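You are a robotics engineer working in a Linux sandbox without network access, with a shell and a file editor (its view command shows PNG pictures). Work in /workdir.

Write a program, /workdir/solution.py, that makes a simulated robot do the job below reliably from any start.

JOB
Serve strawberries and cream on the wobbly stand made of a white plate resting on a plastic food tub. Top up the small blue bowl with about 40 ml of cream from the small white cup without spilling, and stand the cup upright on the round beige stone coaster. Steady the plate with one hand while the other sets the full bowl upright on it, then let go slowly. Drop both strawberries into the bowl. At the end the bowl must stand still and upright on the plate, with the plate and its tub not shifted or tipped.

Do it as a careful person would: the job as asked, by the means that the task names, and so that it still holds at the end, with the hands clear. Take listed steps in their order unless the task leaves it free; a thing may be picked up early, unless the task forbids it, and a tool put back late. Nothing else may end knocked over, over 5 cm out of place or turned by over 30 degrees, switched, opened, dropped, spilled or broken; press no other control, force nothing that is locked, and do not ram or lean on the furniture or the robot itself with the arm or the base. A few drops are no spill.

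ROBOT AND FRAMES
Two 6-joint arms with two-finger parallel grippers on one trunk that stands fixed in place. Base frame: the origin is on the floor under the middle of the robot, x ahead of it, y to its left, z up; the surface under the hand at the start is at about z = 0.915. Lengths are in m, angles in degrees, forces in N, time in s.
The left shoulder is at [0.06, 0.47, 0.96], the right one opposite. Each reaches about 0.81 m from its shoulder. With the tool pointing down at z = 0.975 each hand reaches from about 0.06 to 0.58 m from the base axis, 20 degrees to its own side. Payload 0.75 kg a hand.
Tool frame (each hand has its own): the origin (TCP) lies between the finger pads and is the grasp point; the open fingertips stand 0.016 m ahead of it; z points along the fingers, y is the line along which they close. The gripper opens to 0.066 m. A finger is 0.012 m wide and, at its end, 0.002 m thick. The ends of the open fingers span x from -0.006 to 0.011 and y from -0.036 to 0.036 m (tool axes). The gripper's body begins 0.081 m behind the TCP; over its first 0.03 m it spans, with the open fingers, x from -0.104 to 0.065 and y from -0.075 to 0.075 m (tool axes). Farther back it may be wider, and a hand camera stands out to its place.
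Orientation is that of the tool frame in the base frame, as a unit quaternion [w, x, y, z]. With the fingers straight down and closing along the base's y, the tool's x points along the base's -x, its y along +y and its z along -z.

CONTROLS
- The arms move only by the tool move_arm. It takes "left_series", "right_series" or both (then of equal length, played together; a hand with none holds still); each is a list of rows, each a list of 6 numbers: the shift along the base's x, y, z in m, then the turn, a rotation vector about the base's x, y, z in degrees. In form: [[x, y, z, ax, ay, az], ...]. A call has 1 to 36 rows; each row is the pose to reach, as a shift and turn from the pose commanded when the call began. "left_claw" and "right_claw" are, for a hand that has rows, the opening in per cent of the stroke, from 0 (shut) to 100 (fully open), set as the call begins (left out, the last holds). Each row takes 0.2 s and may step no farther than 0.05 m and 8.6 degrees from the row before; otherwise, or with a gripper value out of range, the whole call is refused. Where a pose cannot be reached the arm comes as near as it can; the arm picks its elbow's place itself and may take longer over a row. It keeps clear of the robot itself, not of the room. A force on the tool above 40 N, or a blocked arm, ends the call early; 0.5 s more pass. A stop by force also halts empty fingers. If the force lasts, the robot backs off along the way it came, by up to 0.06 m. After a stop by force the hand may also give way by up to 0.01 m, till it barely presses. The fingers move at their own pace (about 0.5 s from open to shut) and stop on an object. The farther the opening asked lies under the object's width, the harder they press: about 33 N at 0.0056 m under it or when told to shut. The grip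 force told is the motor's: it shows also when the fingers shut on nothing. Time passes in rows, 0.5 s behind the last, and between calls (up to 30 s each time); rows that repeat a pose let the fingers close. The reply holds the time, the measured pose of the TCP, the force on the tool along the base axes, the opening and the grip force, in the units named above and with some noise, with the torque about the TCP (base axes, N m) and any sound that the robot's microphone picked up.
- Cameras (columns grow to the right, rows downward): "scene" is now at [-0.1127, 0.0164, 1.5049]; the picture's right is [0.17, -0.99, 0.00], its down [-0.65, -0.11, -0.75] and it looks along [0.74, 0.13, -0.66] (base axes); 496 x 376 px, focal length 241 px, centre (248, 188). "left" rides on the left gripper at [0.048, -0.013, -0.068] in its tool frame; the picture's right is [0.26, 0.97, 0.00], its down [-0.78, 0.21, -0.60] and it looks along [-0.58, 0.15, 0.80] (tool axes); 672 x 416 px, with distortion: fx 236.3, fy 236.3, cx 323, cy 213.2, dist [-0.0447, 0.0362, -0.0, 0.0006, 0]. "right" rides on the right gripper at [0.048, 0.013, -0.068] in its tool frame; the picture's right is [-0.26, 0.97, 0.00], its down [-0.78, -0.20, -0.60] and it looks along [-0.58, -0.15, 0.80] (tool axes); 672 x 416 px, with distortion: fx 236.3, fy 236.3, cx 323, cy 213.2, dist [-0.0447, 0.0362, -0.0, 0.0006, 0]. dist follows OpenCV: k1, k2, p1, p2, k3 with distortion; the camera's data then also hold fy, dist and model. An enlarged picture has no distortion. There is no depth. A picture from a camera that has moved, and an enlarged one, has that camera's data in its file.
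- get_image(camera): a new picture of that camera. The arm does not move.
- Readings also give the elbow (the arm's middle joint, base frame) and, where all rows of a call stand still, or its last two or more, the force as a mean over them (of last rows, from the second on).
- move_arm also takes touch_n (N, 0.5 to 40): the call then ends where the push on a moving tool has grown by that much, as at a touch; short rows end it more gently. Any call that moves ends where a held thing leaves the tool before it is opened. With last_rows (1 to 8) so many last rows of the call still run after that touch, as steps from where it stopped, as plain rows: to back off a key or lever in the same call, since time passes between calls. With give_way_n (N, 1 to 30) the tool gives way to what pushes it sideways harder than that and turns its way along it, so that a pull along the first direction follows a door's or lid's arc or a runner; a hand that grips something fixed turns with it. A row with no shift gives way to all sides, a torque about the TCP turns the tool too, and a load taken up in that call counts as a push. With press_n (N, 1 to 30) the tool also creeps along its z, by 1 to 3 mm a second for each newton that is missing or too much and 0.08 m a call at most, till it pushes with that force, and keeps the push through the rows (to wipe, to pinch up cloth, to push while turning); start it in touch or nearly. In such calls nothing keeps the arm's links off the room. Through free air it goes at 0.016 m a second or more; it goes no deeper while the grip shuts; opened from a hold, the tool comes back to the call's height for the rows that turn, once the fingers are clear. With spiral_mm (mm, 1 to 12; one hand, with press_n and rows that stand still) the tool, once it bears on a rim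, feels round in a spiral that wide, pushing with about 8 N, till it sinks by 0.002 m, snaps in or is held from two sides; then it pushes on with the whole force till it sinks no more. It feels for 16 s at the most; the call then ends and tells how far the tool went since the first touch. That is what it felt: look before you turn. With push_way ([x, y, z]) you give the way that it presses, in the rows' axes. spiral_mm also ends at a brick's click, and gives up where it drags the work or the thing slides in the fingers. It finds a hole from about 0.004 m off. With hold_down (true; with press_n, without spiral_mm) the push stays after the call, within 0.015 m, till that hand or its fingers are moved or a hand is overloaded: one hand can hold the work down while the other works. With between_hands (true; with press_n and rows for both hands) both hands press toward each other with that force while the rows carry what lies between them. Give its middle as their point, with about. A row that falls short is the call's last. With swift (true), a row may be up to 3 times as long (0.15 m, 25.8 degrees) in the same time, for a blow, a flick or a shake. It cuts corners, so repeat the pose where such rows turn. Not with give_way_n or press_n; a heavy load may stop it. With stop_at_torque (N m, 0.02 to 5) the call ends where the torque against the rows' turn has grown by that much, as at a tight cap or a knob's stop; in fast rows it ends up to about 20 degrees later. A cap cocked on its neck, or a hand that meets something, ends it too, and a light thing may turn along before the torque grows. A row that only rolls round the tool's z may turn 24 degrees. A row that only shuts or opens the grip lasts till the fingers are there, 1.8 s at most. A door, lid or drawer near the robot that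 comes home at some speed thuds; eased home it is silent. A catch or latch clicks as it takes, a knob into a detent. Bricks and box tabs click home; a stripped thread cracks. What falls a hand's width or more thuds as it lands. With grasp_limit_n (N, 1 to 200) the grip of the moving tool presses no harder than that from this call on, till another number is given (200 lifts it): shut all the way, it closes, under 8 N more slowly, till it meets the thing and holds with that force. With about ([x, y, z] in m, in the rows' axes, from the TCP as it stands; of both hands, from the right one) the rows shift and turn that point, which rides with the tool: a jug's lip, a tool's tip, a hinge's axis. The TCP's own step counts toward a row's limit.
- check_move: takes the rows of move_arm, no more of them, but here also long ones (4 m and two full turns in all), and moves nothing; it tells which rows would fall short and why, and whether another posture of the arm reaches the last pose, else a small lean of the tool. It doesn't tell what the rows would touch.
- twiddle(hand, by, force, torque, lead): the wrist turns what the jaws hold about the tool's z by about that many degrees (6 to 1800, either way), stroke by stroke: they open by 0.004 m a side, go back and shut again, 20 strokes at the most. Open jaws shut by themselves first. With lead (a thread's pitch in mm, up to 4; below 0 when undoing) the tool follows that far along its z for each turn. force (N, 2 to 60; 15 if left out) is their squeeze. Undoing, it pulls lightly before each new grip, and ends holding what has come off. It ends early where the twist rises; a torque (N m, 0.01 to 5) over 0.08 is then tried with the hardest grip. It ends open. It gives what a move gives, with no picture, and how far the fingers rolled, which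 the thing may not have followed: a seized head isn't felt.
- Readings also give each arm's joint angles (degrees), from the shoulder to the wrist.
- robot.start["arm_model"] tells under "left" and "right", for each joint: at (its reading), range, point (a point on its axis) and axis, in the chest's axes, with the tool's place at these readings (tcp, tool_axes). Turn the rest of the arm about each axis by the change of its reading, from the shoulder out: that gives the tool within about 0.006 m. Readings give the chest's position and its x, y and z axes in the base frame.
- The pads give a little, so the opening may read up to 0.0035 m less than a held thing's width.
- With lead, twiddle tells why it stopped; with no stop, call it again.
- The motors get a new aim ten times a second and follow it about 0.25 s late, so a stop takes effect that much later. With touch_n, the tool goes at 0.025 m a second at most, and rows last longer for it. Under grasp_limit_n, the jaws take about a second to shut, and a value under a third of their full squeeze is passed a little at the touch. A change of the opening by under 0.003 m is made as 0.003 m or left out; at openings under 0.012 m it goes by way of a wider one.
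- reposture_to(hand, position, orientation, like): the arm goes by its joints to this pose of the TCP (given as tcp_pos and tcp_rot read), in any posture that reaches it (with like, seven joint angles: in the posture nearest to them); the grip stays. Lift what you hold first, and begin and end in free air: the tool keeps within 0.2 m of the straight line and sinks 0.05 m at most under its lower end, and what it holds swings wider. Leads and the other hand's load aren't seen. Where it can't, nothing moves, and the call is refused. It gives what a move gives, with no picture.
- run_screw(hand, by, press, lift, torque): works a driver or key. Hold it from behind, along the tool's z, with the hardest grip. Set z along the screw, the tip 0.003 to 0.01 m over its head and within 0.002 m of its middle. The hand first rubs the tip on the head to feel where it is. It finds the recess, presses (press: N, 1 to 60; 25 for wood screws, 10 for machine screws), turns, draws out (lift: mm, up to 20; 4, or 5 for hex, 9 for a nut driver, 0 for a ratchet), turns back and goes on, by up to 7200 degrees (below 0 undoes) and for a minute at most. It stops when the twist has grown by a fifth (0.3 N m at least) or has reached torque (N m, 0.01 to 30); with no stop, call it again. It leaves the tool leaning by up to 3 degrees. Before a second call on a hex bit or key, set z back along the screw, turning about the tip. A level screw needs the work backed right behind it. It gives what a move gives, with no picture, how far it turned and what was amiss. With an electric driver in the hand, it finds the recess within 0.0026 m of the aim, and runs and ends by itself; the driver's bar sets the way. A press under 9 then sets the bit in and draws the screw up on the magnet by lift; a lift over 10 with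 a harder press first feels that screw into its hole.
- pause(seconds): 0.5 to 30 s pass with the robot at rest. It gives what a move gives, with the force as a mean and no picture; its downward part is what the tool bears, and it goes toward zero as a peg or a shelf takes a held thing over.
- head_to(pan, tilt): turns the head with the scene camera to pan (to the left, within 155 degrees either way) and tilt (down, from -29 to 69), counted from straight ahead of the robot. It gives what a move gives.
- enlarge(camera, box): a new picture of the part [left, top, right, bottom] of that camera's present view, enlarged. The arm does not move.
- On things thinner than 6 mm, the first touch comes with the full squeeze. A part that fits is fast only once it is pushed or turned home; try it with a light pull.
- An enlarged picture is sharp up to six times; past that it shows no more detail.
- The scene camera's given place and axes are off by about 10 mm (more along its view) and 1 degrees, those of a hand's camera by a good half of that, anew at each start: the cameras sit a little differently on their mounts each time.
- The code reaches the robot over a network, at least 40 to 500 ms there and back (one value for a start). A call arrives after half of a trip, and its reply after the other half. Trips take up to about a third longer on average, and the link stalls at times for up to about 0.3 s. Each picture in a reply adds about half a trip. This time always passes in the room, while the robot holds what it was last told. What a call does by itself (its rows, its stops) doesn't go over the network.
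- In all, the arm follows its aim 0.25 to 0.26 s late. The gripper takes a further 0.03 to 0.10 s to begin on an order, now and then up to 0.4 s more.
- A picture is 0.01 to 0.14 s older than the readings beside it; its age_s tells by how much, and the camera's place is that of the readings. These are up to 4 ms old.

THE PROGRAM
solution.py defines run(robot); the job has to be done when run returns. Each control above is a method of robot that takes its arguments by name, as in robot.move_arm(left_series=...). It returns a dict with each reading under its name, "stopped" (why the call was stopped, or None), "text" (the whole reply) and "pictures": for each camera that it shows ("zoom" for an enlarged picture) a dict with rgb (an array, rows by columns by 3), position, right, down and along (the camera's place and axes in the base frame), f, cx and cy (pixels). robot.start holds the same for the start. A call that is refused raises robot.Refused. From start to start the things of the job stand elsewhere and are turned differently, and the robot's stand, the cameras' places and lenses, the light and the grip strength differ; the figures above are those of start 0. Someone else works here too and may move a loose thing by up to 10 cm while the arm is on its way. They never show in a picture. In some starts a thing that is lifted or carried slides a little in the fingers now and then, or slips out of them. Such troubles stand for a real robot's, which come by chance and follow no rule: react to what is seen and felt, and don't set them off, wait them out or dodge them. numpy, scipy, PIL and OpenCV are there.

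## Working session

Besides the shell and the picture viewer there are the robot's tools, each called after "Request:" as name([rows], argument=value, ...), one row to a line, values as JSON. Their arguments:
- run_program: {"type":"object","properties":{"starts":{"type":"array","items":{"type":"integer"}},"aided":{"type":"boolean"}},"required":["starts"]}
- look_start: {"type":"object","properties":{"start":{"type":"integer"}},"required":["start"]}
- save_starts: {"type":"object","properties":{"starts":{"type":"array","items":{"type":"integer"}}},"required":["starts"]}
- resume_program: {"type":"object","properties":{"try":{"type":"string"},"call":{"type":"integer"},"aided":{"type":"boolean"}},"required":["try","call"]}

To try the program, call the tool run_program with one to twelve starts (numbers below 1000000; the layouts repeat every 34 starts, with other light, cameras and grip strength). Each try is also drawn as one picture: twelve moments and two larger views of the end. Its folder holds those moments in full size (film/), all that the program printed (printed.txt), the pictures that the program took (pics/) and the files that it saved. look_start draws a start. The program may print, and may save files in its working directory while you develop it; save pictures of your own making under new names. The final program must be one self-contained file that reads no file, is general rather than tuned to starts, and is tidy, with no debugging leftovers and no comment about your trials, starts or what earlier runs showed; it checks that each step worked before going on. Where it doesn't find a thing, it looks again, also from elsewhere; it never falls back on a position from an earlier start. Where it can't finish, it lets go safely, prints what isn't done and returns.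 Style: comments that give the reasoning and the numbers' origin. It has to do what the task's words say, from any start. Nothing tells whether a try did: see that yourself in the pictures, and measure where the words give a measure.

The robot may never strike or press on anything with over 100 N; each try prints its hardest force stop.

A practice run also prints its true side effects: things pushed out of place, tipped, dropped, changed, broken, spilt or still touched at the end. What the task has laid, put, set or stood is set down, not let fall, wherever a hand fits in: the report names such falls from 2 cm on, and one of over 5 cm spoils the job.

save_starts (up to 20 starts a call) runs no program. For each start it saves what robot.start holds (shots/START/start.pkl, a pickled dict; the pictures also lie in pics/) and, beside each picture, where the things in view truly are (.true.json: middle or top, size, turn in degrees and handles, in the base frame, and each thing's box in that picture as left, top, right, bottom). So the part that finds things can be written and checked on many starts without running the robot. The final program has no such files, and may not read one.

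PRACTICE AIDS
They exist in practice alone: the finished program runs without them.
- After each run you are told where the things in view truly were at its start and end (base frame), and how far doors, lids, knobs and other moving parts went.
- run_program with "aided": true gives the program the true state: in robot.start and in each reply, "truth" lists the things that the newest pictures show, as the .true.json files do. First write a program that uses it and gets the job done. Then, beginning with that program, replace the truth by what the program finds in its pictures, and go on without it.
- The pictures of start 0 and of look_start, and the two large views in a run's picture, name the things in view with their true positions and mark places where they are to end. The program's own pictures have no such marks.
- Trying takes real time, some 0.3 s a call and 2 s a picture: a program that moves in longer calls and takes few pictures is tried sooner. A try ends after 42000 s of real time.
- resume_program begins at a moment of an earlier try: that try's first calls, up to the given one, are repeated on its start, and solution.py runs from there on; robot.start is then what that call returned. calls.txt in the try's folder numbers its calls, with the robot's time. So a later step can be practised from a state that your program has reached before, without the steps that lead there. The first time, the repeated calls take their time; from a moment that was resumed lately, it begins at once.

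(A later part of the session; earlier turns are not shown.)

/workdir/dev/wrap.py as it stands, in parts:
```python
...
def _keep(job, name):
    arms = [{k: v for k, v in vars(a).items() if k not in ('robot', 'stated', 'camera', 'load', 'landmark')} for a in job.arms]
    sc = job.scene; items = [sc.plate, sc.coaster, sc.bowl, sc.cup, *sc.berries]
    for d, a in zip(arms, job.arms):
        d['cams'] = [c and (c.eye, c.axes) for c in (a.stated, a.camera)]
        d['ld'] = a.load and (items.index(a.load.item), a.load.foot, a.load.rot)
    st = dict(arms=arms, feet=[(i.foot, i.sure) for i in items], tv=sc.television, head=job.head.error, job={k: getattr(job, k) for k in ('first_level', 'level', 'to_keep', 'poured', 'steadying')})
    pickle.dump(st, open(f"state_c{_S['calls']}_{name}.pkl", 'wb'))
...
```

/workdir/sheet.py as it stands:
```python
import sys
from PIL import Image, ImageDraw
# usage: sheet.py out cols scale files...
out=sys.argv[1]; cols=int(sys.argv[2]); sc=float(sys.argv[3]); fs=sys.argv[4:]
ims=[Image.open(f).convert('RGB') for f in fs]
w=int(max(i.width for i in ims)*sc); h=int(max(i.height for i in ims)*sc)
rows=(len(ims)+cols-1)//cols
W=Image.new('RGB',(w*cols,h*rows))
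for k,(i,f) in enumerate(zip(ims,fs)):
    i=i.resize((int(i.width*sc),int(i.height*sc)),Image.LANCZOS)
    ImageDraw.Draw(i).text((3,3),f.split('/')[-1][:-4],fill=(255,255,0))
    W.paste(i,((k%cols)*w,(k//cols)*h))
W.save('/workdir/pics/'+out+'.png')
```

```bash
cd /workdir && cat dev/p4_map.py
```

```text
# --------------------------------------------------------------------- map

# Pan and tilt in degrees: first the view of the whole counter, then others.
HEAD_POSES = [(-8, 42), (-26, 46), (14, 46), (-8, 33)]
BERRIES = 2
MOVED = 0.006  # the head finds a thing again within a third of this


class Item:
    """A thing on the map: where its foot was last seen, and whether that is taken to hold."""

    def __init__(self, shape, floor=None):
        self.shape, self.name = shape, shape.name
        self.floor = floor  # how far above its foot other things stand on it
        self.foot, self.sure = None, False

    @property
    def model(self):
        return self.shape.at(self.foot)

    @property
    def top(self):
        return self.foot + UP * self.shape.height

    @property
    def seat(self):
        return self.foot + UP * self.floor

    def bears(self, foot, within):
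        return foot is not None and abs(foot[Z] - self.seat[Z]) < 0.002 and apart(foot, self.foot) < within


class Scene:
    """Where the things stand, as the head camera sees them."""

    def __init__(self, head, arms):
        self.head, self.arms = head, arms
        self.plate, self.coaster = Item(PLATE, PLATE_FLOOR), Item(COASTER, COASTER.height)
        self.bowl, self.cup = Item(BOWL), Item(CUP)
        self.berries = [Item(BERRY) for _ in range(BERRIES)]  # those that are not in the bowl yet
        self.television = None
        self.levelled = False

    def items(self):
        """The things that are not in a hand."""
        held = [arm.load.item for arm in self.arms if arm.load]
        return [item for item in (self.plate, self.coaster, self.bowl, self.cup, *self.berries) if item not in held]

    def standing(self, but=None):
        return [item for item in self.items() if item.foot is not None and item is not but]

    def obstacles(self, arm, target=None, leeway=0.0, over_counter=0.014):
        """What the arm must clear; the fingertips may come close to the target and to what it stands on.

        The margins cover the map's error and the arm's sag; leeway adds to them.
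        """
        def about(item, obstacle):
            under_target = target and item.floor and item.bears(target.foot, item.shape.radius)
            return sparing(obstacle) if item is target or under_target else obstacle

        counter = counter_top(over_counter + leeway)
        found = [sparing(counter) if target else counter]
        for item in self.standing():
            lift = PLATE_FLOOR if item is self.plate else 0  # the plate's rim overhangs
            found.append(about(item, post(item.foot + UP * lift, item.shape.radius, item.shape.height - lift,
                                          0.012 + leeway)))
        if self.plate.foot is not None:
            found.append(about(self.plate, post(self.plate.foot - UP * TUB_HEIGHT, TUB_RADIUS, TUB_HEIGHT,
                                                0.012 + leeway)))
        if self.television is not None:
            found += television_blocks(self.television, leeway)
        return found + [ball_cluster(*other.balls(), 0.03 + leeway) for other in self.arms if other is not arm]

    def hide(self, view, item, foot):
        """Mark what other things hide of an item at this foot."""
        for other in self.standing(but=item):
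            if abs(other.top[Z] - foot[Z] - item.shape.height) > 0.015 and view.eye[Z] > other.top[Z]:
                in_front = other.top[Z] > foot[Z] + item.shape.height
            else:
                in_front = apart(view.eye, other.foot) < apart(view.eye, foot)
            if in_front and other is not self.coaster:
                view.cover(other.shape.surface(other.foot), 0.002)

    def fit(self, eye, item, guess, leeway):
        """Fit the item's outline near a guess, in an enlarged picture; the fit gives its shift."""
        model = item.shape.at(guess)
        view = eye.look(model, leeway)
        self.hide(view, item, guess)
        search = leeway * view.focal / view.depth(guess)
        if item is self.plate and not self.levelled:
            # The plate's known size and height tell how the head camera is truly tilted, and how high.
            fit = Fit(lambda x: view.moved(x[2:] - [*x[:2], 0, 0, 0, 0], view.eye), model, np.zeros(8),
                      spread(0.05, 0.05, *[0.01] * 3, *[rad(1)] * 3), search, PLATE.rough, tries=4)
            self.levelled = fit.holds(0.75, 0.7)
            self.head.error += (fit.mean[2:].reshape(2, 3) @ view.axes.T).ravel() * self.levelled
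            return fit
        return fit_standing(view, model, search, item.shape.rough)

    def measure(self, eye, item, guess, leeway):
        fit = self.fit(eye, item, guess, leeway)
        return guess + [*fit.mean[:2], 0] if fit.holds(0.65, 0.4) and fit.score > 0.13 * fit.seen else None

    def seek(self, eye, item, near=None, within=np.inf):
        """Search one camera's whole view for the item: on the plate, on the coaster, on the counter."""
        whole, others = eye.look(), self.standing(but=item)
        bearers = [other for other in others if other.floor and not item.floor]
        for other in others:
            if not other.floor:
                whole.cover(other.shape.surface(other.foot), 0.001)
        for bearer in (*bearers, None):
            if bearer is None and self.plate in others:
                whole.cover(PLATE.surface(self.plate.foot), 0.001)
            height = bearer.seat[Z] if bearer else COUNTER + TUB_HEIGHT * (item is self.plate)
            for guess in candidates(whole, item.shape, height):
                if bearer and not bearer.bears(guess, bearer.shape.radius - 0.01):
                    continue
                if near is None or apart(guess, near) < within:
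                    foot = self.measure(eye, item, guess, 0.022)
                    if foot is not None and all(other.floor or apart(foot, other.foot) > 0.02 for other in others):
                        return foot
        return None

    def locate(self, item):
        """Make sure of the item's place: where it was, else anywhere, with the head turned several ways."""
        self.head.turn_to(HEAD_POSES[0])
        foot = None if item.foot is None else self.measure(self.head, item, item.foot, 0.012)
        for angles in HEAD_POSES:
            if foot is None:
                self.head.turn_to(angles)
                foot = self.seek(self.head, item)
        self.head.turn_to(HEAD_POSES[0])
        item.sure = foot is not None
        if item.sure:
            item.foot = foot

    def review(self, spot):
        """Look whether a thing near a spot has been moved; what an arm hides counts as unmoved."""
        for item in self.standing():
            if apart(item.foot, spot) < 0.2:
                foot = self.measure(self.head, item, item.foot, 0.012)
                if foot is None:
                    foot = self.seek(self.head, item, item.foot, 0.13)
                if foot is not None and apart(foot, item.foot) > MOVED:
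                    item.foot = foot
                    raise Trouble(f"the {item.name} has been moved")

    def find_television(self):
        for angles in HEAD_POSES:
            self.head.turn_to(angles)
            corner = television_corner(self.head.look())
            if corner is not None:
                view = self.head.look(television_edges(corner), 0.04)
                fit = fit_standing(view, television_edges(corner), 0.03 * view.focal / view.depth(corner))
                self.television = corner + [*fit.mean[:2], 0] if fit.holds(0.5) else corner
                break
        self.head.turn_to(HEAD_POSES[0])

    def portrait(self, item):
        """The head's enlarged picture of an item, placed to match its outline; None where it hardly shows."""
        fit = self.fit(self.head, item, item.foot, 0.008)
        return fit.view_of(fit.mean) if fit.holds(0.7, 0.6) else None

    def prospect(self, arm, item, tcp, rot):
        """The share of an item's outline that the hand's camera would show from a pose."""
        view = arm.mounted(arm.masked(arm.camera), tcp, rot)
        self.hide(view, item, item.foot)
        return view.shows(view.project(np.concatenate([edge[1] for edge in item.model(view.eye)]))).mean()

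    def sight(self, arm, item, may_hide=False):
        """Correct the hand's place on the map by what its camera shows of the item; gives that picture.

        With may_hide, it is no trouble if the item is missed where the load has to hide it.
        """
        if arm.landmark is not item:
            # The map errs from thing to thing, the more the farther they are apart.
            off = 0.003 + 0.025 * apart(item.foot, arm.looked_at)
            arm.doubt = arm.doubt + spread(off, off, 0.002, *[0] * 6)
        arm.landmark, arm.looked_at = item, item.foot
        leeway = 0.005 + 1.8 * arm.uncertainty(item.top)
        view = arm.look(item.model, leeway)
        self.hide(view, item, item.foot)
        fit = Fit(lambda error: arm.mounted(view, *arm.pose(error)), item.model, arm.error, arm.doubt,
                  leeway * view.focal / np.linalg.norm(item.top - view.eye), item.shape.rough, tries=8)
        # Glossy sides mirror the counter and show no edge. The less is seen, the more of it must agree.
        support = np.interp(fit.seen, [0.1, 0.25, 0.6, 1], [0.75, 0.6, 0.6, 0.5])
        if item is self.coaster:
            support = 0.72  # it is matt, and the counter's grain can pass for 0.6 of its outline
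        if not fit.holds(support, 0.1) or fit.surprise > 18:  # so far off, the item is likelier to have moved
            if may_hide and fit.expected < 0.25:
                return view
            arm.missed = item
            raise Trouble(f"the {arm.side} camera does not show the {item.name} where it was")
        arm.error, arm.doubt = fit.mean, fit.cov + DRIFT / 20
        return fit.view_of(fit.mean)
```

```bash
cd /workdir && sed -i "s/'camera', 'load', 'landmark')}/'camera', 'load', 'landmark', 'missed')}/" dev/wrap.py && grep -n "TROUBLE\|==\|STOPPED\|SOUND" runs/030_start140/log.txt | head -50; echo; grep -n "TROUBLE\|== \|STOPPED\|SOUND" runs/030_start107/log.txt | head -70
```

```text
1:[   0.0 c0] == survey (real 0)
16:[  12.5 c22] == top_up_bowl (real 78)
17:[  12.5 c22] == read_level bowl  (real 78)
21:[  12.5 c23] == read_level cup  (real 80)
25:[  12.5 c24] == make_room_to_pour (real 82)
26:[  12.5 c24] == take_cup (real 85)
27:[  12.5 c24] == introduce right (real 85)
28:[  12.5 c24] == overlook right plate (real 85)
37:[  32.2 c29] == approach right cup     (real 126)
65:[  71.1 c50] == pour  (real 287)
67:[  71.1 c50] == carry_to right bowl   (real 287)
114:[ 111.6 c65] == stand_aside right bowl  (real 569)
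118:[ 116.2 c66] == read_level bowl  (real 591)
123:[ 116.2 c67] == stand_cup (real 592)
124:[ 116.2 c67] == take_cup (real 592)
125:[ 116.2 c67] == put_cup_on_coaster (real 592)
126:[ 116.2 c67] == set_down right coaster   (real 592)
128:[ 116.2 c67] == carry_to right coaster   (real 592)
138:[ 125.5 c73] TROUBLE in sight the right camera does not show the coaster where it was
139:[ 125.5 c73] == take_stock (real 645)
145:[ 132.1 c76] == tuck left (real 668)
146:[ 132.1 c76] == stand_aside right coaster  (real 668)
161:[ 139.1 c82] == stand_cup (real 712)

1:[   0.0 c0] == survey (real 0)
16:[  13.6 c22] == top_up_bowl (real 89)
17:[  13.6 c22] == read_level bowl  (real 89)
21:[  13.6 c23] == read_level cup  (real 92)
25:[  13.6 c24] == make_room_to_pour (real 94)
26:[  13.6 c24] == take_bowl  (real 95)
27:[  13.6 c24] == introduce right (real 95)
28:[  13.6 c24] == overlook right plate (real 95)
38:[  35.0 c30] == approach right bowl     (real 131)
73:[  70.7 c53] == set_down right    (real 266)
102:[ 107.2 c69] == tuck right (real 436)
106:[ 113.3 c71] == take_cup (real 464)
107:[ 113.3 c71] == introduce right (real 464)
109:[ 113.3 c71] == approach right cup     (real 466)
130:[ 153.0 c88] == pour  (real 636)
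132:[ 153.0 c88] == carry_to right bowl   (real 637)
165:[ 195.7 c107] == stand_aside right bowl  (real 933)
169:[ 201.3 c108] == read_level bowl  (real 957)
173:[ 201.3 c109] == stand_cup (real 960)
174:[ 201.3 c109] == take_cup (real 960)
175:[ 201.3 c109] == put_cup_on_coaster (real 960)
176:[ 201.3 c109] == set_down right coaster   (real 960)
178:[ 201.3 c109] == carry_to right coaster   (real 960)
217:[ 245.7 c131] == tuck right (real 1162)
224:[ 253.7 c136] == serve_bowl (real 1202)
225:[ 253.7 c136] == steady_plate (real 1202)
226:[ 253.7 c136] == introduce left (real 1202)
227:[ 253.7 c136] == overlook left plate (real 1202)
260:[ 302.5 c160] == take_bowl  (real 1389)
261:[ 302.5 c160] == introduce right (real 1389)
263:[ 302.5 c160] == approach right bowl     (real 1390)
301:[ 342.0 c185] STOPPED stopped in row 10 (right hand): the held thing left the tool; the commanded pose is now the measured one [(0.0042, 6.9), (0.0, 22.3)]
302:[ 343.0 c186] TROUBLE in line the right arm stopped: stopped in row 10 (right hand): the held thing left the tool; the commanded pose is now the measured one
303:[ 343.0 c186] == take_stock (real 1642)
304:[ 344.0 c187] TROUBLE in check_load the bowl is not in the hand
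307:[ 348.3 c189] == tuck right (real 1671)
330:[ 389.1 c230] == serve_bowl (real 1908)
331:[ 389.1 c230] == take_bowl  (real 1908)
332:[ 389.1 c230] == introduce right (real 1908)
334:[ 389.1 c230] == approach right bowl     (real 1908)
374:[ 426.1 c249] == set_down right plate   (real 2074)
376:[ 426.1 c249] == carry_to right plate   (real 2074)
424:[ 471.7 c270] == tuck right (real 2246)
426:[ 478.9 c271] == release_plate (real 2272)
434:[ 493.4 c277] == add_berry (real 2311)
435:[ 493.4 c277] == bring_berry strawberry (real 2311)
438:[ 493.4 c278] == tuck right (real 2314)
439:[ 493.4 c278] == take_berry left strawberry (real 2314)
440:[ 493.4 c278] == introduce left (real 2314)
442:[ 493.4 c278] == approach left strawberry     (real 2314)
466:[ 529.3 c296] == drop_berry left (real 2420)
487:[ 550.4 c305] == tuck left (real 2496)
490:[ 562.3 c308] == add_berry (real 2533)
491:[ 562.3 c308] == bring_berry strawberry (real 2533)
494:[ 562.3 c309] == tuck right (real 2536)
495:[ 562.3 c309] == take_berry left strawberry (real 2536)
496:[ 562.3 c309] == introduce left (real 2536)
498:[ 562.3 c309] == approach left strawberry     (real 2536)
516:[ 591.3 c322] == drop_berry left (real 2622)
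540:[ 615.0 c332] == tuck left (real 2711)
543:[ 626.9 c335] == inspect (real 2746)
544:[ 626.9 c335] == tuck left (real 2746)
545:[ 626.9 c335] == tuck right (real 2746)
552:[ 626.9 c338] == stand_cup (real 2753)
553:[ 626.9 c338] == tuck right (real 2753)
556:[ 626.9 c340] == serve_bowl (real 2757)
557:[ 626.9 c340] == tuck right (real 2757)
558:[ 626.9 c340] == release_plate (real 2757)
559:[ 626.9 c340] == tuck left (real 2757)
```

```bash
cd /workdir && sed -n 260,335p runs/030_start107/log.txt | cut -c1-200; echo; sed -n 123,165p runs/030_start140/log.txt | cut -c1-200
```

```text
[ 302.5 c160] == take_bowl  (real 1389)
[ 302.5 c160] == introduce right (real 1389)
[ 302.5 c160]     pick merit -0.00
[ 302.5 c160] == approach right bowl     (real 1390)
[ 304.1 c161]     grip r 0.0240 -> 0.0242 0.1 tcp [ 212.  -501.8 1136.1]
[ 309.9 c162]       truth side plate [510. -89. 988.] tilt 0
[ 309.9 c162]     travel r to [ 439.6 -222.  1042.1] [25. 59.] q [ 35.  -5. 103.  -7.  50.  -2.] miss [2.1 1.8 1.2] learnt [[-0.0, 0.2], [0.0, 0.1]]
[ 309.9 c163]   f064 review_plate sup 0.82 seen 0.95 exp 0.95 score 0.29/0.29 chi 0 d [ 1.2  0.4 -1.2] 
[ 309.9 c164]   f065 review_coast sup 0.88 seen 0.51 exp 0.51 score 0.15/0.15 chi 0 d [-0.4 -0.1  1.2] 
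[ 309.9 c165]   f066 review_bowl sup 0.89 seen 0.74 exp 0.74 score 0.25/0.25 chi 0 d [-0.  -0.   1.4] 
[ 309.9 c166]       truth food tub [510. -89. 945.] tilt 0
[ 309.9 c166]   f067 review_cup sup 0.96 seen 1.00 exp 1.00 score 0.36/0.08 chi 5 d [-0.1 -0.   4.6] 
[ 309.9 c167]   f068 sight_bowl sup 0.93 seen 0.99 exp 0.96 score 0.32/0.13 chi 1 d [-4.  -2.5 -0. ] [ 0.1 -0.3 -0.   0.5 -0.4  0.8]
[ 309.9 c167]     r error [11.3 14.8 -5. ] [ 0.7 -0.6 -0.4 -1.9  0.  -0.6] tcp [ 438.2 -220.1 1046.5] [26. 58.]
[ 315.5 c168]     line r to [ 453.6 -215.6 1016.3] [25. 59.] miss [-0.2 -0.2 -0.5] [0.2 0.3 0.2]
[ 315.5 c169]   f069 sight_bowl sup 0.95 seen 0.88 exp 0.88 score 0.28/0.28 chi 0 d [-0.1 -0.7 -0.1] [-0.   0.1 -0.   0.1  0.  -0.2]
[ 315.5 c169]     r error [11.1 14.1 -5.1] [ 0.6 -0.5 -0.4 -1.8  0.1 -0.8] tcp [ 454.  -216.4 1015. ] [25. 59.]
[ 318.3 c170]     line r to [ 465.3 -210.2  994.9] [25. 59.] miss [ 0.2 -1.5 -2.9] [-0.5  0.2  0.1]
[ 319.7 c171]     line r to [ 465.3 -210.2  994.9] [25. 59.] miss [0.1 2.  0.9] [ 0.8  0.2 -0.4]
[ 319.7 c172]   f070 sight_bowl sup 0.97 seen 0.85 exp 0.85 score 0.27/0.27 chi 0 d [-0.3  0.1  0.3] [ 0.   0.   0.1 -0.1 -0.1  0.2]
[ 319.7 c172]     r error [10.8 14.2 -4.8] [ 0.7 -0.5 -0.4 -1.9 -0.  -0.6] tcp [ 465.8 -208.2  995.7] [25. 59.]
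[ 321.7 c173]     line r to [ 465.3 -210.2  994.9] [25. 59.] miss [-1.3 -1.   0.7] [-0.3  0.1 -0.1]
[ 323.2 c174]     line r to [ 465.3 -210.2  994.9] [25. 59.] miss [-0.7  1.2 -1.3] [0.1 0.1 0. ]
[ 324.8 c175]     line r to [ 465.3 -210.2  994.9] [25. 59.] miss [-0.5  0.5 -0. ] [-0.2  0.2  0.1]
[ 324.8 c176]   f071 sight_bowl sup 0.97 seen 0.85 exp 0.85 score 0.27/0.27 chi 0 d [ 0.1 -0.  -0. ] [-0.  -0.  -0.   0.   0.1  0. ]
[ 324.8 c176]     r error [10.9 14.2 -4.8] [ 0.7 -0.5 -0.4 -1.9  0.1 -0.6] tcp [ 465.5 -209.9  994.7] [24. 59.]
[ 327.4 c177]     line r to [ 476.9 -204.9  973.4] [25. 59.] miss [-0.3  0.2 -0.9] [-0.1 -0.   0. ]
[ 329.5 c178]       truth meal bowl [ 489. -251.  945.] tilt 0
[ 329.5 c178]     grip r 0.0000 -> 0.0033 30.9 tcp [ 477.4 -205.7  972.3]
[ 332.8 c180]       truth meal bowl [ 486. -250.  946.] tilt 2
[ 332.8 c180]     line r to [ 477.4 -205.7  980.3] [24. 59.] miss [-1.9  0.3 -5.1] [-0.1  0.6  0.2]
[ 334.7 c181]       truth meal bowl [ 486. -251.  948.] tilt 2
[ 334.7 c181]     line r to [ 477.4 -205.7  980.3] [24. 59.] miss [-1.5 -0.7 -3.7] [-0.3  0.5  0. ]
[ 336.5 c182]       truth meal bowl [ 488. -250.  951.] tilt 3
[ 336.5 c182]     line r to [ 477.4 -205.7  980.3] [24. 59.] miss [-0.   0.4  0. ] [ 0.1  0.1 -0. ]
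[ 336.5 c183]       truth meal bowl [ 488. -250.  952.] tilt 3
[ 336.5 c183]   f072 fit_load sup 0.96 seen 0.69 exp 0.68 score 0.25/0.09 chi 3 d [-2.1 -1.5  1.8] [ 1.5  0.6 -1.6]
[ 336.5 c183]     load 0.0033 slid 0.0 firm True [ 32.7 -29.9  54. ] foot [ 500.4 -236.4  921.8] axis [ 0.8 -2.1]
[ 338.8 c184]       truth meal bowl [ 491. -251.  953.] tilt 1
[ 338.8 c184]     line r to [ 480.3 -205.   982. ] [21. 59.] miss [ 0.1 -0.9 -1.5] [ 0.3  0.2 -0.2]
[ 342.0 c185]       truth meal bowl [ 495. -297.  945.] tilt 0
[ 342.0 c185] STOPPED stopped in row 10 (right hand): the held thing left the tool; the commanded pose is now the measured one [(0.0042, 6.9), (0.0, 22.3)]
[ 343.0 c186] TROUBLE in line the right arm stopped: stopped in row 10 (right hand): the held thing left the tool; the commanded pose is now the measured one
[ 343.0 c186] == take_stock (real 1642)
[ 344.0 c187] TROUBLE in check_load the bowl is not in the hand
[ 345.5 c188]     grip r 0.0240 -> 0.024 0.1 tcp [ 480.7 -206.  1038.8]
[ 348.3 c189]     line r to [ 480.3 -205.  1086.5] [21. 59.] miss [-0.3 -1.1  3.6] [ 0.1 -0.7 -0. ]
[ 348.3 c189] == tuck right (real 1671)
[ 354.7 c190]     travel r to [ 209.1 -506.1 1138.4] [-21.  90.] q [-20. -37. 106.  -0. 111.  -0.] miss [-1.2 -0.3  0.8] learnt [[-0.1, -0.3], [0.1, -0.2]]
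[ 354.7 c191]   f073 locate_plate sup 0.87 seen 0.95 exp 0.95 score 0.31/0.31 chi 0 d [ 1.   1.2 -0.9] 
[ 354.7 c191]     located plate True [522.7 -76.7 978. ] vs truth [12.7 12.3]
[ 354.7 c192]   f074 locate_coast sup 0.82 seen 0.52 exp 0.50 score 0.15/0.15 chi 0 d [-0.7  0.   1.3] 
[ 354.7 c192]     located coaster True [ 684.5 -207.2  915. ] vs truth [14.5 12.8]
[ 354.7 c194]   f075 seek_bowl sup 0.77 seen 1.00 exp 1.00 score 0.28/0.09 chi 0 d [-4.1  6.5  1.2] 
[ 354.7 c194]     located bowl True [ 507.9 -285.5  915. ] vs truth [12.9 11.5]
[ 354.7 c195]   f076 locate_cup sup 0.96 seen 1.00 exp 1.00 score 0.37/0.09 chi 5 d [-0.1 -0.   4.6] 
[ 354.7 c195]     located cup True [ 684.4 -205.7  922. ] vs truth [12.4 13.3]
[ 354.7 c196]   f077 locate_straw sup 0.96 seen 0.28 exp 0.28 score 0.10/0.10 chi 0 d [-0.5  0.7 -0. ] 
[ 354.7 c198]   f078 seek_straw sup 0.98 seen 0.28 exp 0.51 score 0.11/0.01 chi 1 d [19.9 10.3  0.1] 
[ 362.0 c202]   f079 seek_straw sup 0.98 seen 0.30 exp 0.59 score 0.11/0.05 chi 1 d [23.7  6.4  0.1] 
[ 362.0 c203]   f080 seek_straw sup 0.98 seen 0.30 exp 0.20 score 0.11/0.06 chi 0 d [-8.1 -9.5 -0.1] 
[ 366.5 c207]   f081 seek_straw sup 1.00 seen 0.38 exp 0.65 score 0.14/0.02 chi 1 d [22.5 12.  -0. ] 
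[ 370.0 c211]   f082 seek_straw sup 0.95 seen 0.24 exp 0.60 score 0.09/0.01 chi 1 d [27.  11.4  0.1] 
[ 373.6 c213]     located strawberry False [516.3 165.6 915. ] vs truth [16.3 15.6]
[ 373.6 c214]   f083 locate_straw sup 0.96 seen 0.29 exp 0.29 score 0.11/0.11 chi 0 d [-0.3 -0.8 -0. ] 
[ 373.6 c216]   f084 seek_straw sup 0.94 seen 0.30 exp 0.67 score 0.11/0.01 chi 1 d [29.2 18.2  0.1] 
[ 377.8 c220]   f085 seek_straw sup 0.98 seen 0.31 exp 0.60 score 0.12/0.03 chi 1 d [24.3  7.7  0.1] 
[ 377.8 c221]   f086 seek_straw sup 0.98 seen 0.31 exp 0.21 score 0.12/0.04 chi 0 d [-7.5 -8.2 -0.1] 
[ 382.3 c225]   f087 seek_straw sup 0.89 seen 0.39 exp 0.66 score 0.13/0.04 chi 1 d [23.9 11.5  0. ] 
[ 389.1 c230]     located strawberry False [485.5 287.1 915. ] vs truth [15.5 17.1]
[ 389.1 c230] == serve_bowl (real 1908)
[ 389.1 c230] == take_bowl  (real 1908)
[ 389.1 c230] == introduce right (real 1908)
[ 389.1 c230]     pick merit -0.01
[ 389.1 c230] == approach right bowl     (real 1908)
[ 391.1 c231]     grip r 0.0240 -> 0.024 0.0 tcp [ 206.4 -506.  1138.6]

[ 116.2 c67] == stand_cup (real 592)
[ 116.2 c67] == take_cup (real 592)
[ 116.2 c67] == put_cup_on_coaster (real 592)
[ 116.2 c67] == set_down right coaster   (real 592)
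[ 116.2 c67]     pick merit -0.55
[ 116.2 c67] == carry_to right coaster   (real 592)
[ 118.8 c68]       truth toothpick cup [ 527. -227. 1091.] tilt 2
[ 118.8 c68]     line r to [ 540.  -227.6 1099.2] [-16.  37.] miss [ 0.4 -0.4 -0.2] [0.3 0.3 0.2]
[ 125.5 c69]       truth toothpick cup [ 684. -220.  994.] tilt 2
[ 125.5 c69]     travel r to [ 696.2 -221.8 1002.2] [14. 37.] q [ 25.  34.  67. -19.  28.  22.] miss [ 0.9 -1.4  0.2] learnt [[-0.3, 0.2], [-0.1, 0.0]]
[ 125.5 c70]   f049 review_coast sup 0.69 seen 0.63 exp 0.63 score 0.15/0.15 chi 0 d [-1.9  0.4  1.4] 
[ 125.5 c71]   f050 review_bowl sup 0.90 seen 1.00 exp 1.00 score 0.33/0.33 chi 0 d [-0.1 -0.1  0.6] 
[ 125.5 c72]   f051 fit_load sup 0.94 seen 0.73 exp 0.73 score 0.23/0.23 chi 0 d [ 0.2 -0.1  0.8] [-0.  2.  0.]
[ 125.5 c72]     load 0.0574 slid 1.6 firm True [27.3 -0.2 22.3] foot [ 698.6 -223.9  968.1] axis [-0.1  0.4]
[ 125.5 c73]   f052 sight_coast sup 0.58 seen 0.58 exp 0.41 score 0.08/0.00 chi 10 d [-2.8  8.2  2.1] [2.  0.  0.4 2.2 0.4 3.1]
[ 125.5 c73] TROUBLE in sight the right camera does not show the coaster where it was
[ 125.5 c73] == take_stock (real 645)
[ 130.4 c74]       truth toothpick cup [ 685. -220.  994.] tilt 2
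[ 130.4 c75]   f053 fit_load sup 0.94 seen 0.73 exp 0.73 score 0.23/0.23 chi 0 d [ 0.2 -0.1  0.9] [ 0.   2.1 -0.1]
[ 130.4 c75]     load 0.0574 slid 1.6 firm True [27.3 -0.2 22.3] foot [ 699.  -223.5  968.2] axis [-0.2  0.4]
[ 132.1 c76]       truth toothpick cup [ 684. -220.  993.] tilt 2
[ 132.1 c76]     line r to [ 696.2 -221.8 1003.8] [14. 37.] miss [ 1.3 -0.9 -1.9] [-0.1 -0.1 -0. ]
[ 132.1 c76] == tuck left (real 668)
[ 132.1 c76] == stand_aside right coaster  (real 668)
[ 132.1 c76]     pick merit -0.64
[ 139.1 c77]       truth toothpick cup [ 584. -221. 1150.] tilt 2
[ 139.1 c77]     travel r to [ 597.5 -222.7 1160.2] [14. 37.] q [ 31.  13.  70. -18.  46.  21.] miss [-0.6  0.2 -0.8] learnt [[-0.2, -0.1], [0.0, -0.1]]
[ 139.1 c78]   f054 locate_plate sup 0.80 seen 1.00 exp 1.00 score 0.31/0.30 chi 0 d [ 0.2 -0.1 -0.2] 
[ 139.1 c78]     located plate True [523.4 -91.9 978. ] vs truth [13.4 -1.9]
[ 139.1 c79]   f055 locate_coast sup 0.76 seen 0.72 exp 0.72 score 0.19/0.17 chi 0 d [-0.2  0.2  0.9] 
[ 139.1 c79]     located coaster True [ 686.8 -222.1  915. ] vs truth [16.8 -2.1]
[ 139.1 c80]       truth toothpick cup [ 584. -221. 1151.] tilt 2
[ 139.1 c80]   f056 locate_bowl sup 0.93 seen 1.00 exp 1.00 score 0.34/0.34 chi 0 d [-0.7  0.3  1.2] 
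[ 139.1 c80]     located bowl True [ 512.  -293.7  915. ] vs truth [13.  -1.7]
[ 139.1 c81]   f057 locate_straw sup 0.94 seen 1.00 exp 1.00 score 0.36/0.36 chi 0 d [-0.1 -0.1 -0.9] 
[ 139.1 c81]     located strawberry True [519.9 151.4 915. ] vs truth [19.9  1.4]
[ 139.1 c82]   f058 locate_straw sup 0.92 seen 1.00 exp 1.00 score 0.35/0.35 chi 0 d [ 0.   0.  -0.7] 
[ 139.1 c82]     located strawberry True [490.2 273.1 915. ] vs truth [20.2  3.1]
[ 139.1 c82] == stand_cup (real 712)
[ 139.1 c82] Traceback (most recent call last):
  File "solution.py", line 2185, in run
    _run(_Robot(robot))
    ~~~~^^^^^^^^^^^^^^^
```

```bash
cd /workdir && python3 sheet.py a 2 1 runs/030_start140/f052_sight_coast.jpg runs/030_start140/f049_review_coast.jpg runs/030_start140/f055_locate_coast.jpg runs/030_start140/f051_fit_load.jpg; grep -n "TROUBLE\|== take_stock\|STOPPED\|SOUND" runs/030_start116/log.txt | head -50; echo; grep -n "TROUBLE\|== take_stock\|STOPPED\|SOUND" runs/030_start67/log.txt | head -70
```

```text
74:[  80.4 c92] TROUBLE in overlook the cup has been moved
75:[  80.4 c92] == take_stock (real 328)
150:[ 152.4 c171] TROUBLE in overlook the cup has been moved
151:[ 152.4 c171] == take_stock (real 624)

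80:[  98.7 c96] TROUBLE in read_level the cream's level in the cup does not show
81:[  98.7 c96] == take_stock (real 380)
161:[ 183.1 c183] TROUBLE in top_up_bowl the cup is nowhere to be seen
162:[ 183.1 c183] == take_stock (real 713)
285:[ 318.1 c288] TROUBLE in check_load the cup has slid in the fingers
286:[ 318.1 c288] == take_stock (real 1245)
605:[ 620.4 c486] STOPPED stopped in row 8 (right hand): the held thing left the tool; the commanded pose is now the measured one [(0.0043, 10.8), (0.0, 23.8)]
606:[ 621.4 c487] TROUBLE in line the right arm stopped: stopped in row 8 (right hand): the held thing left the tool; the commanded pose is now the measured one
607:[ 621.4 c487] == take_stock (real 2540)
608:[ 622.2 c488] TROUBLE in check_load the bowl is not in the hand
```

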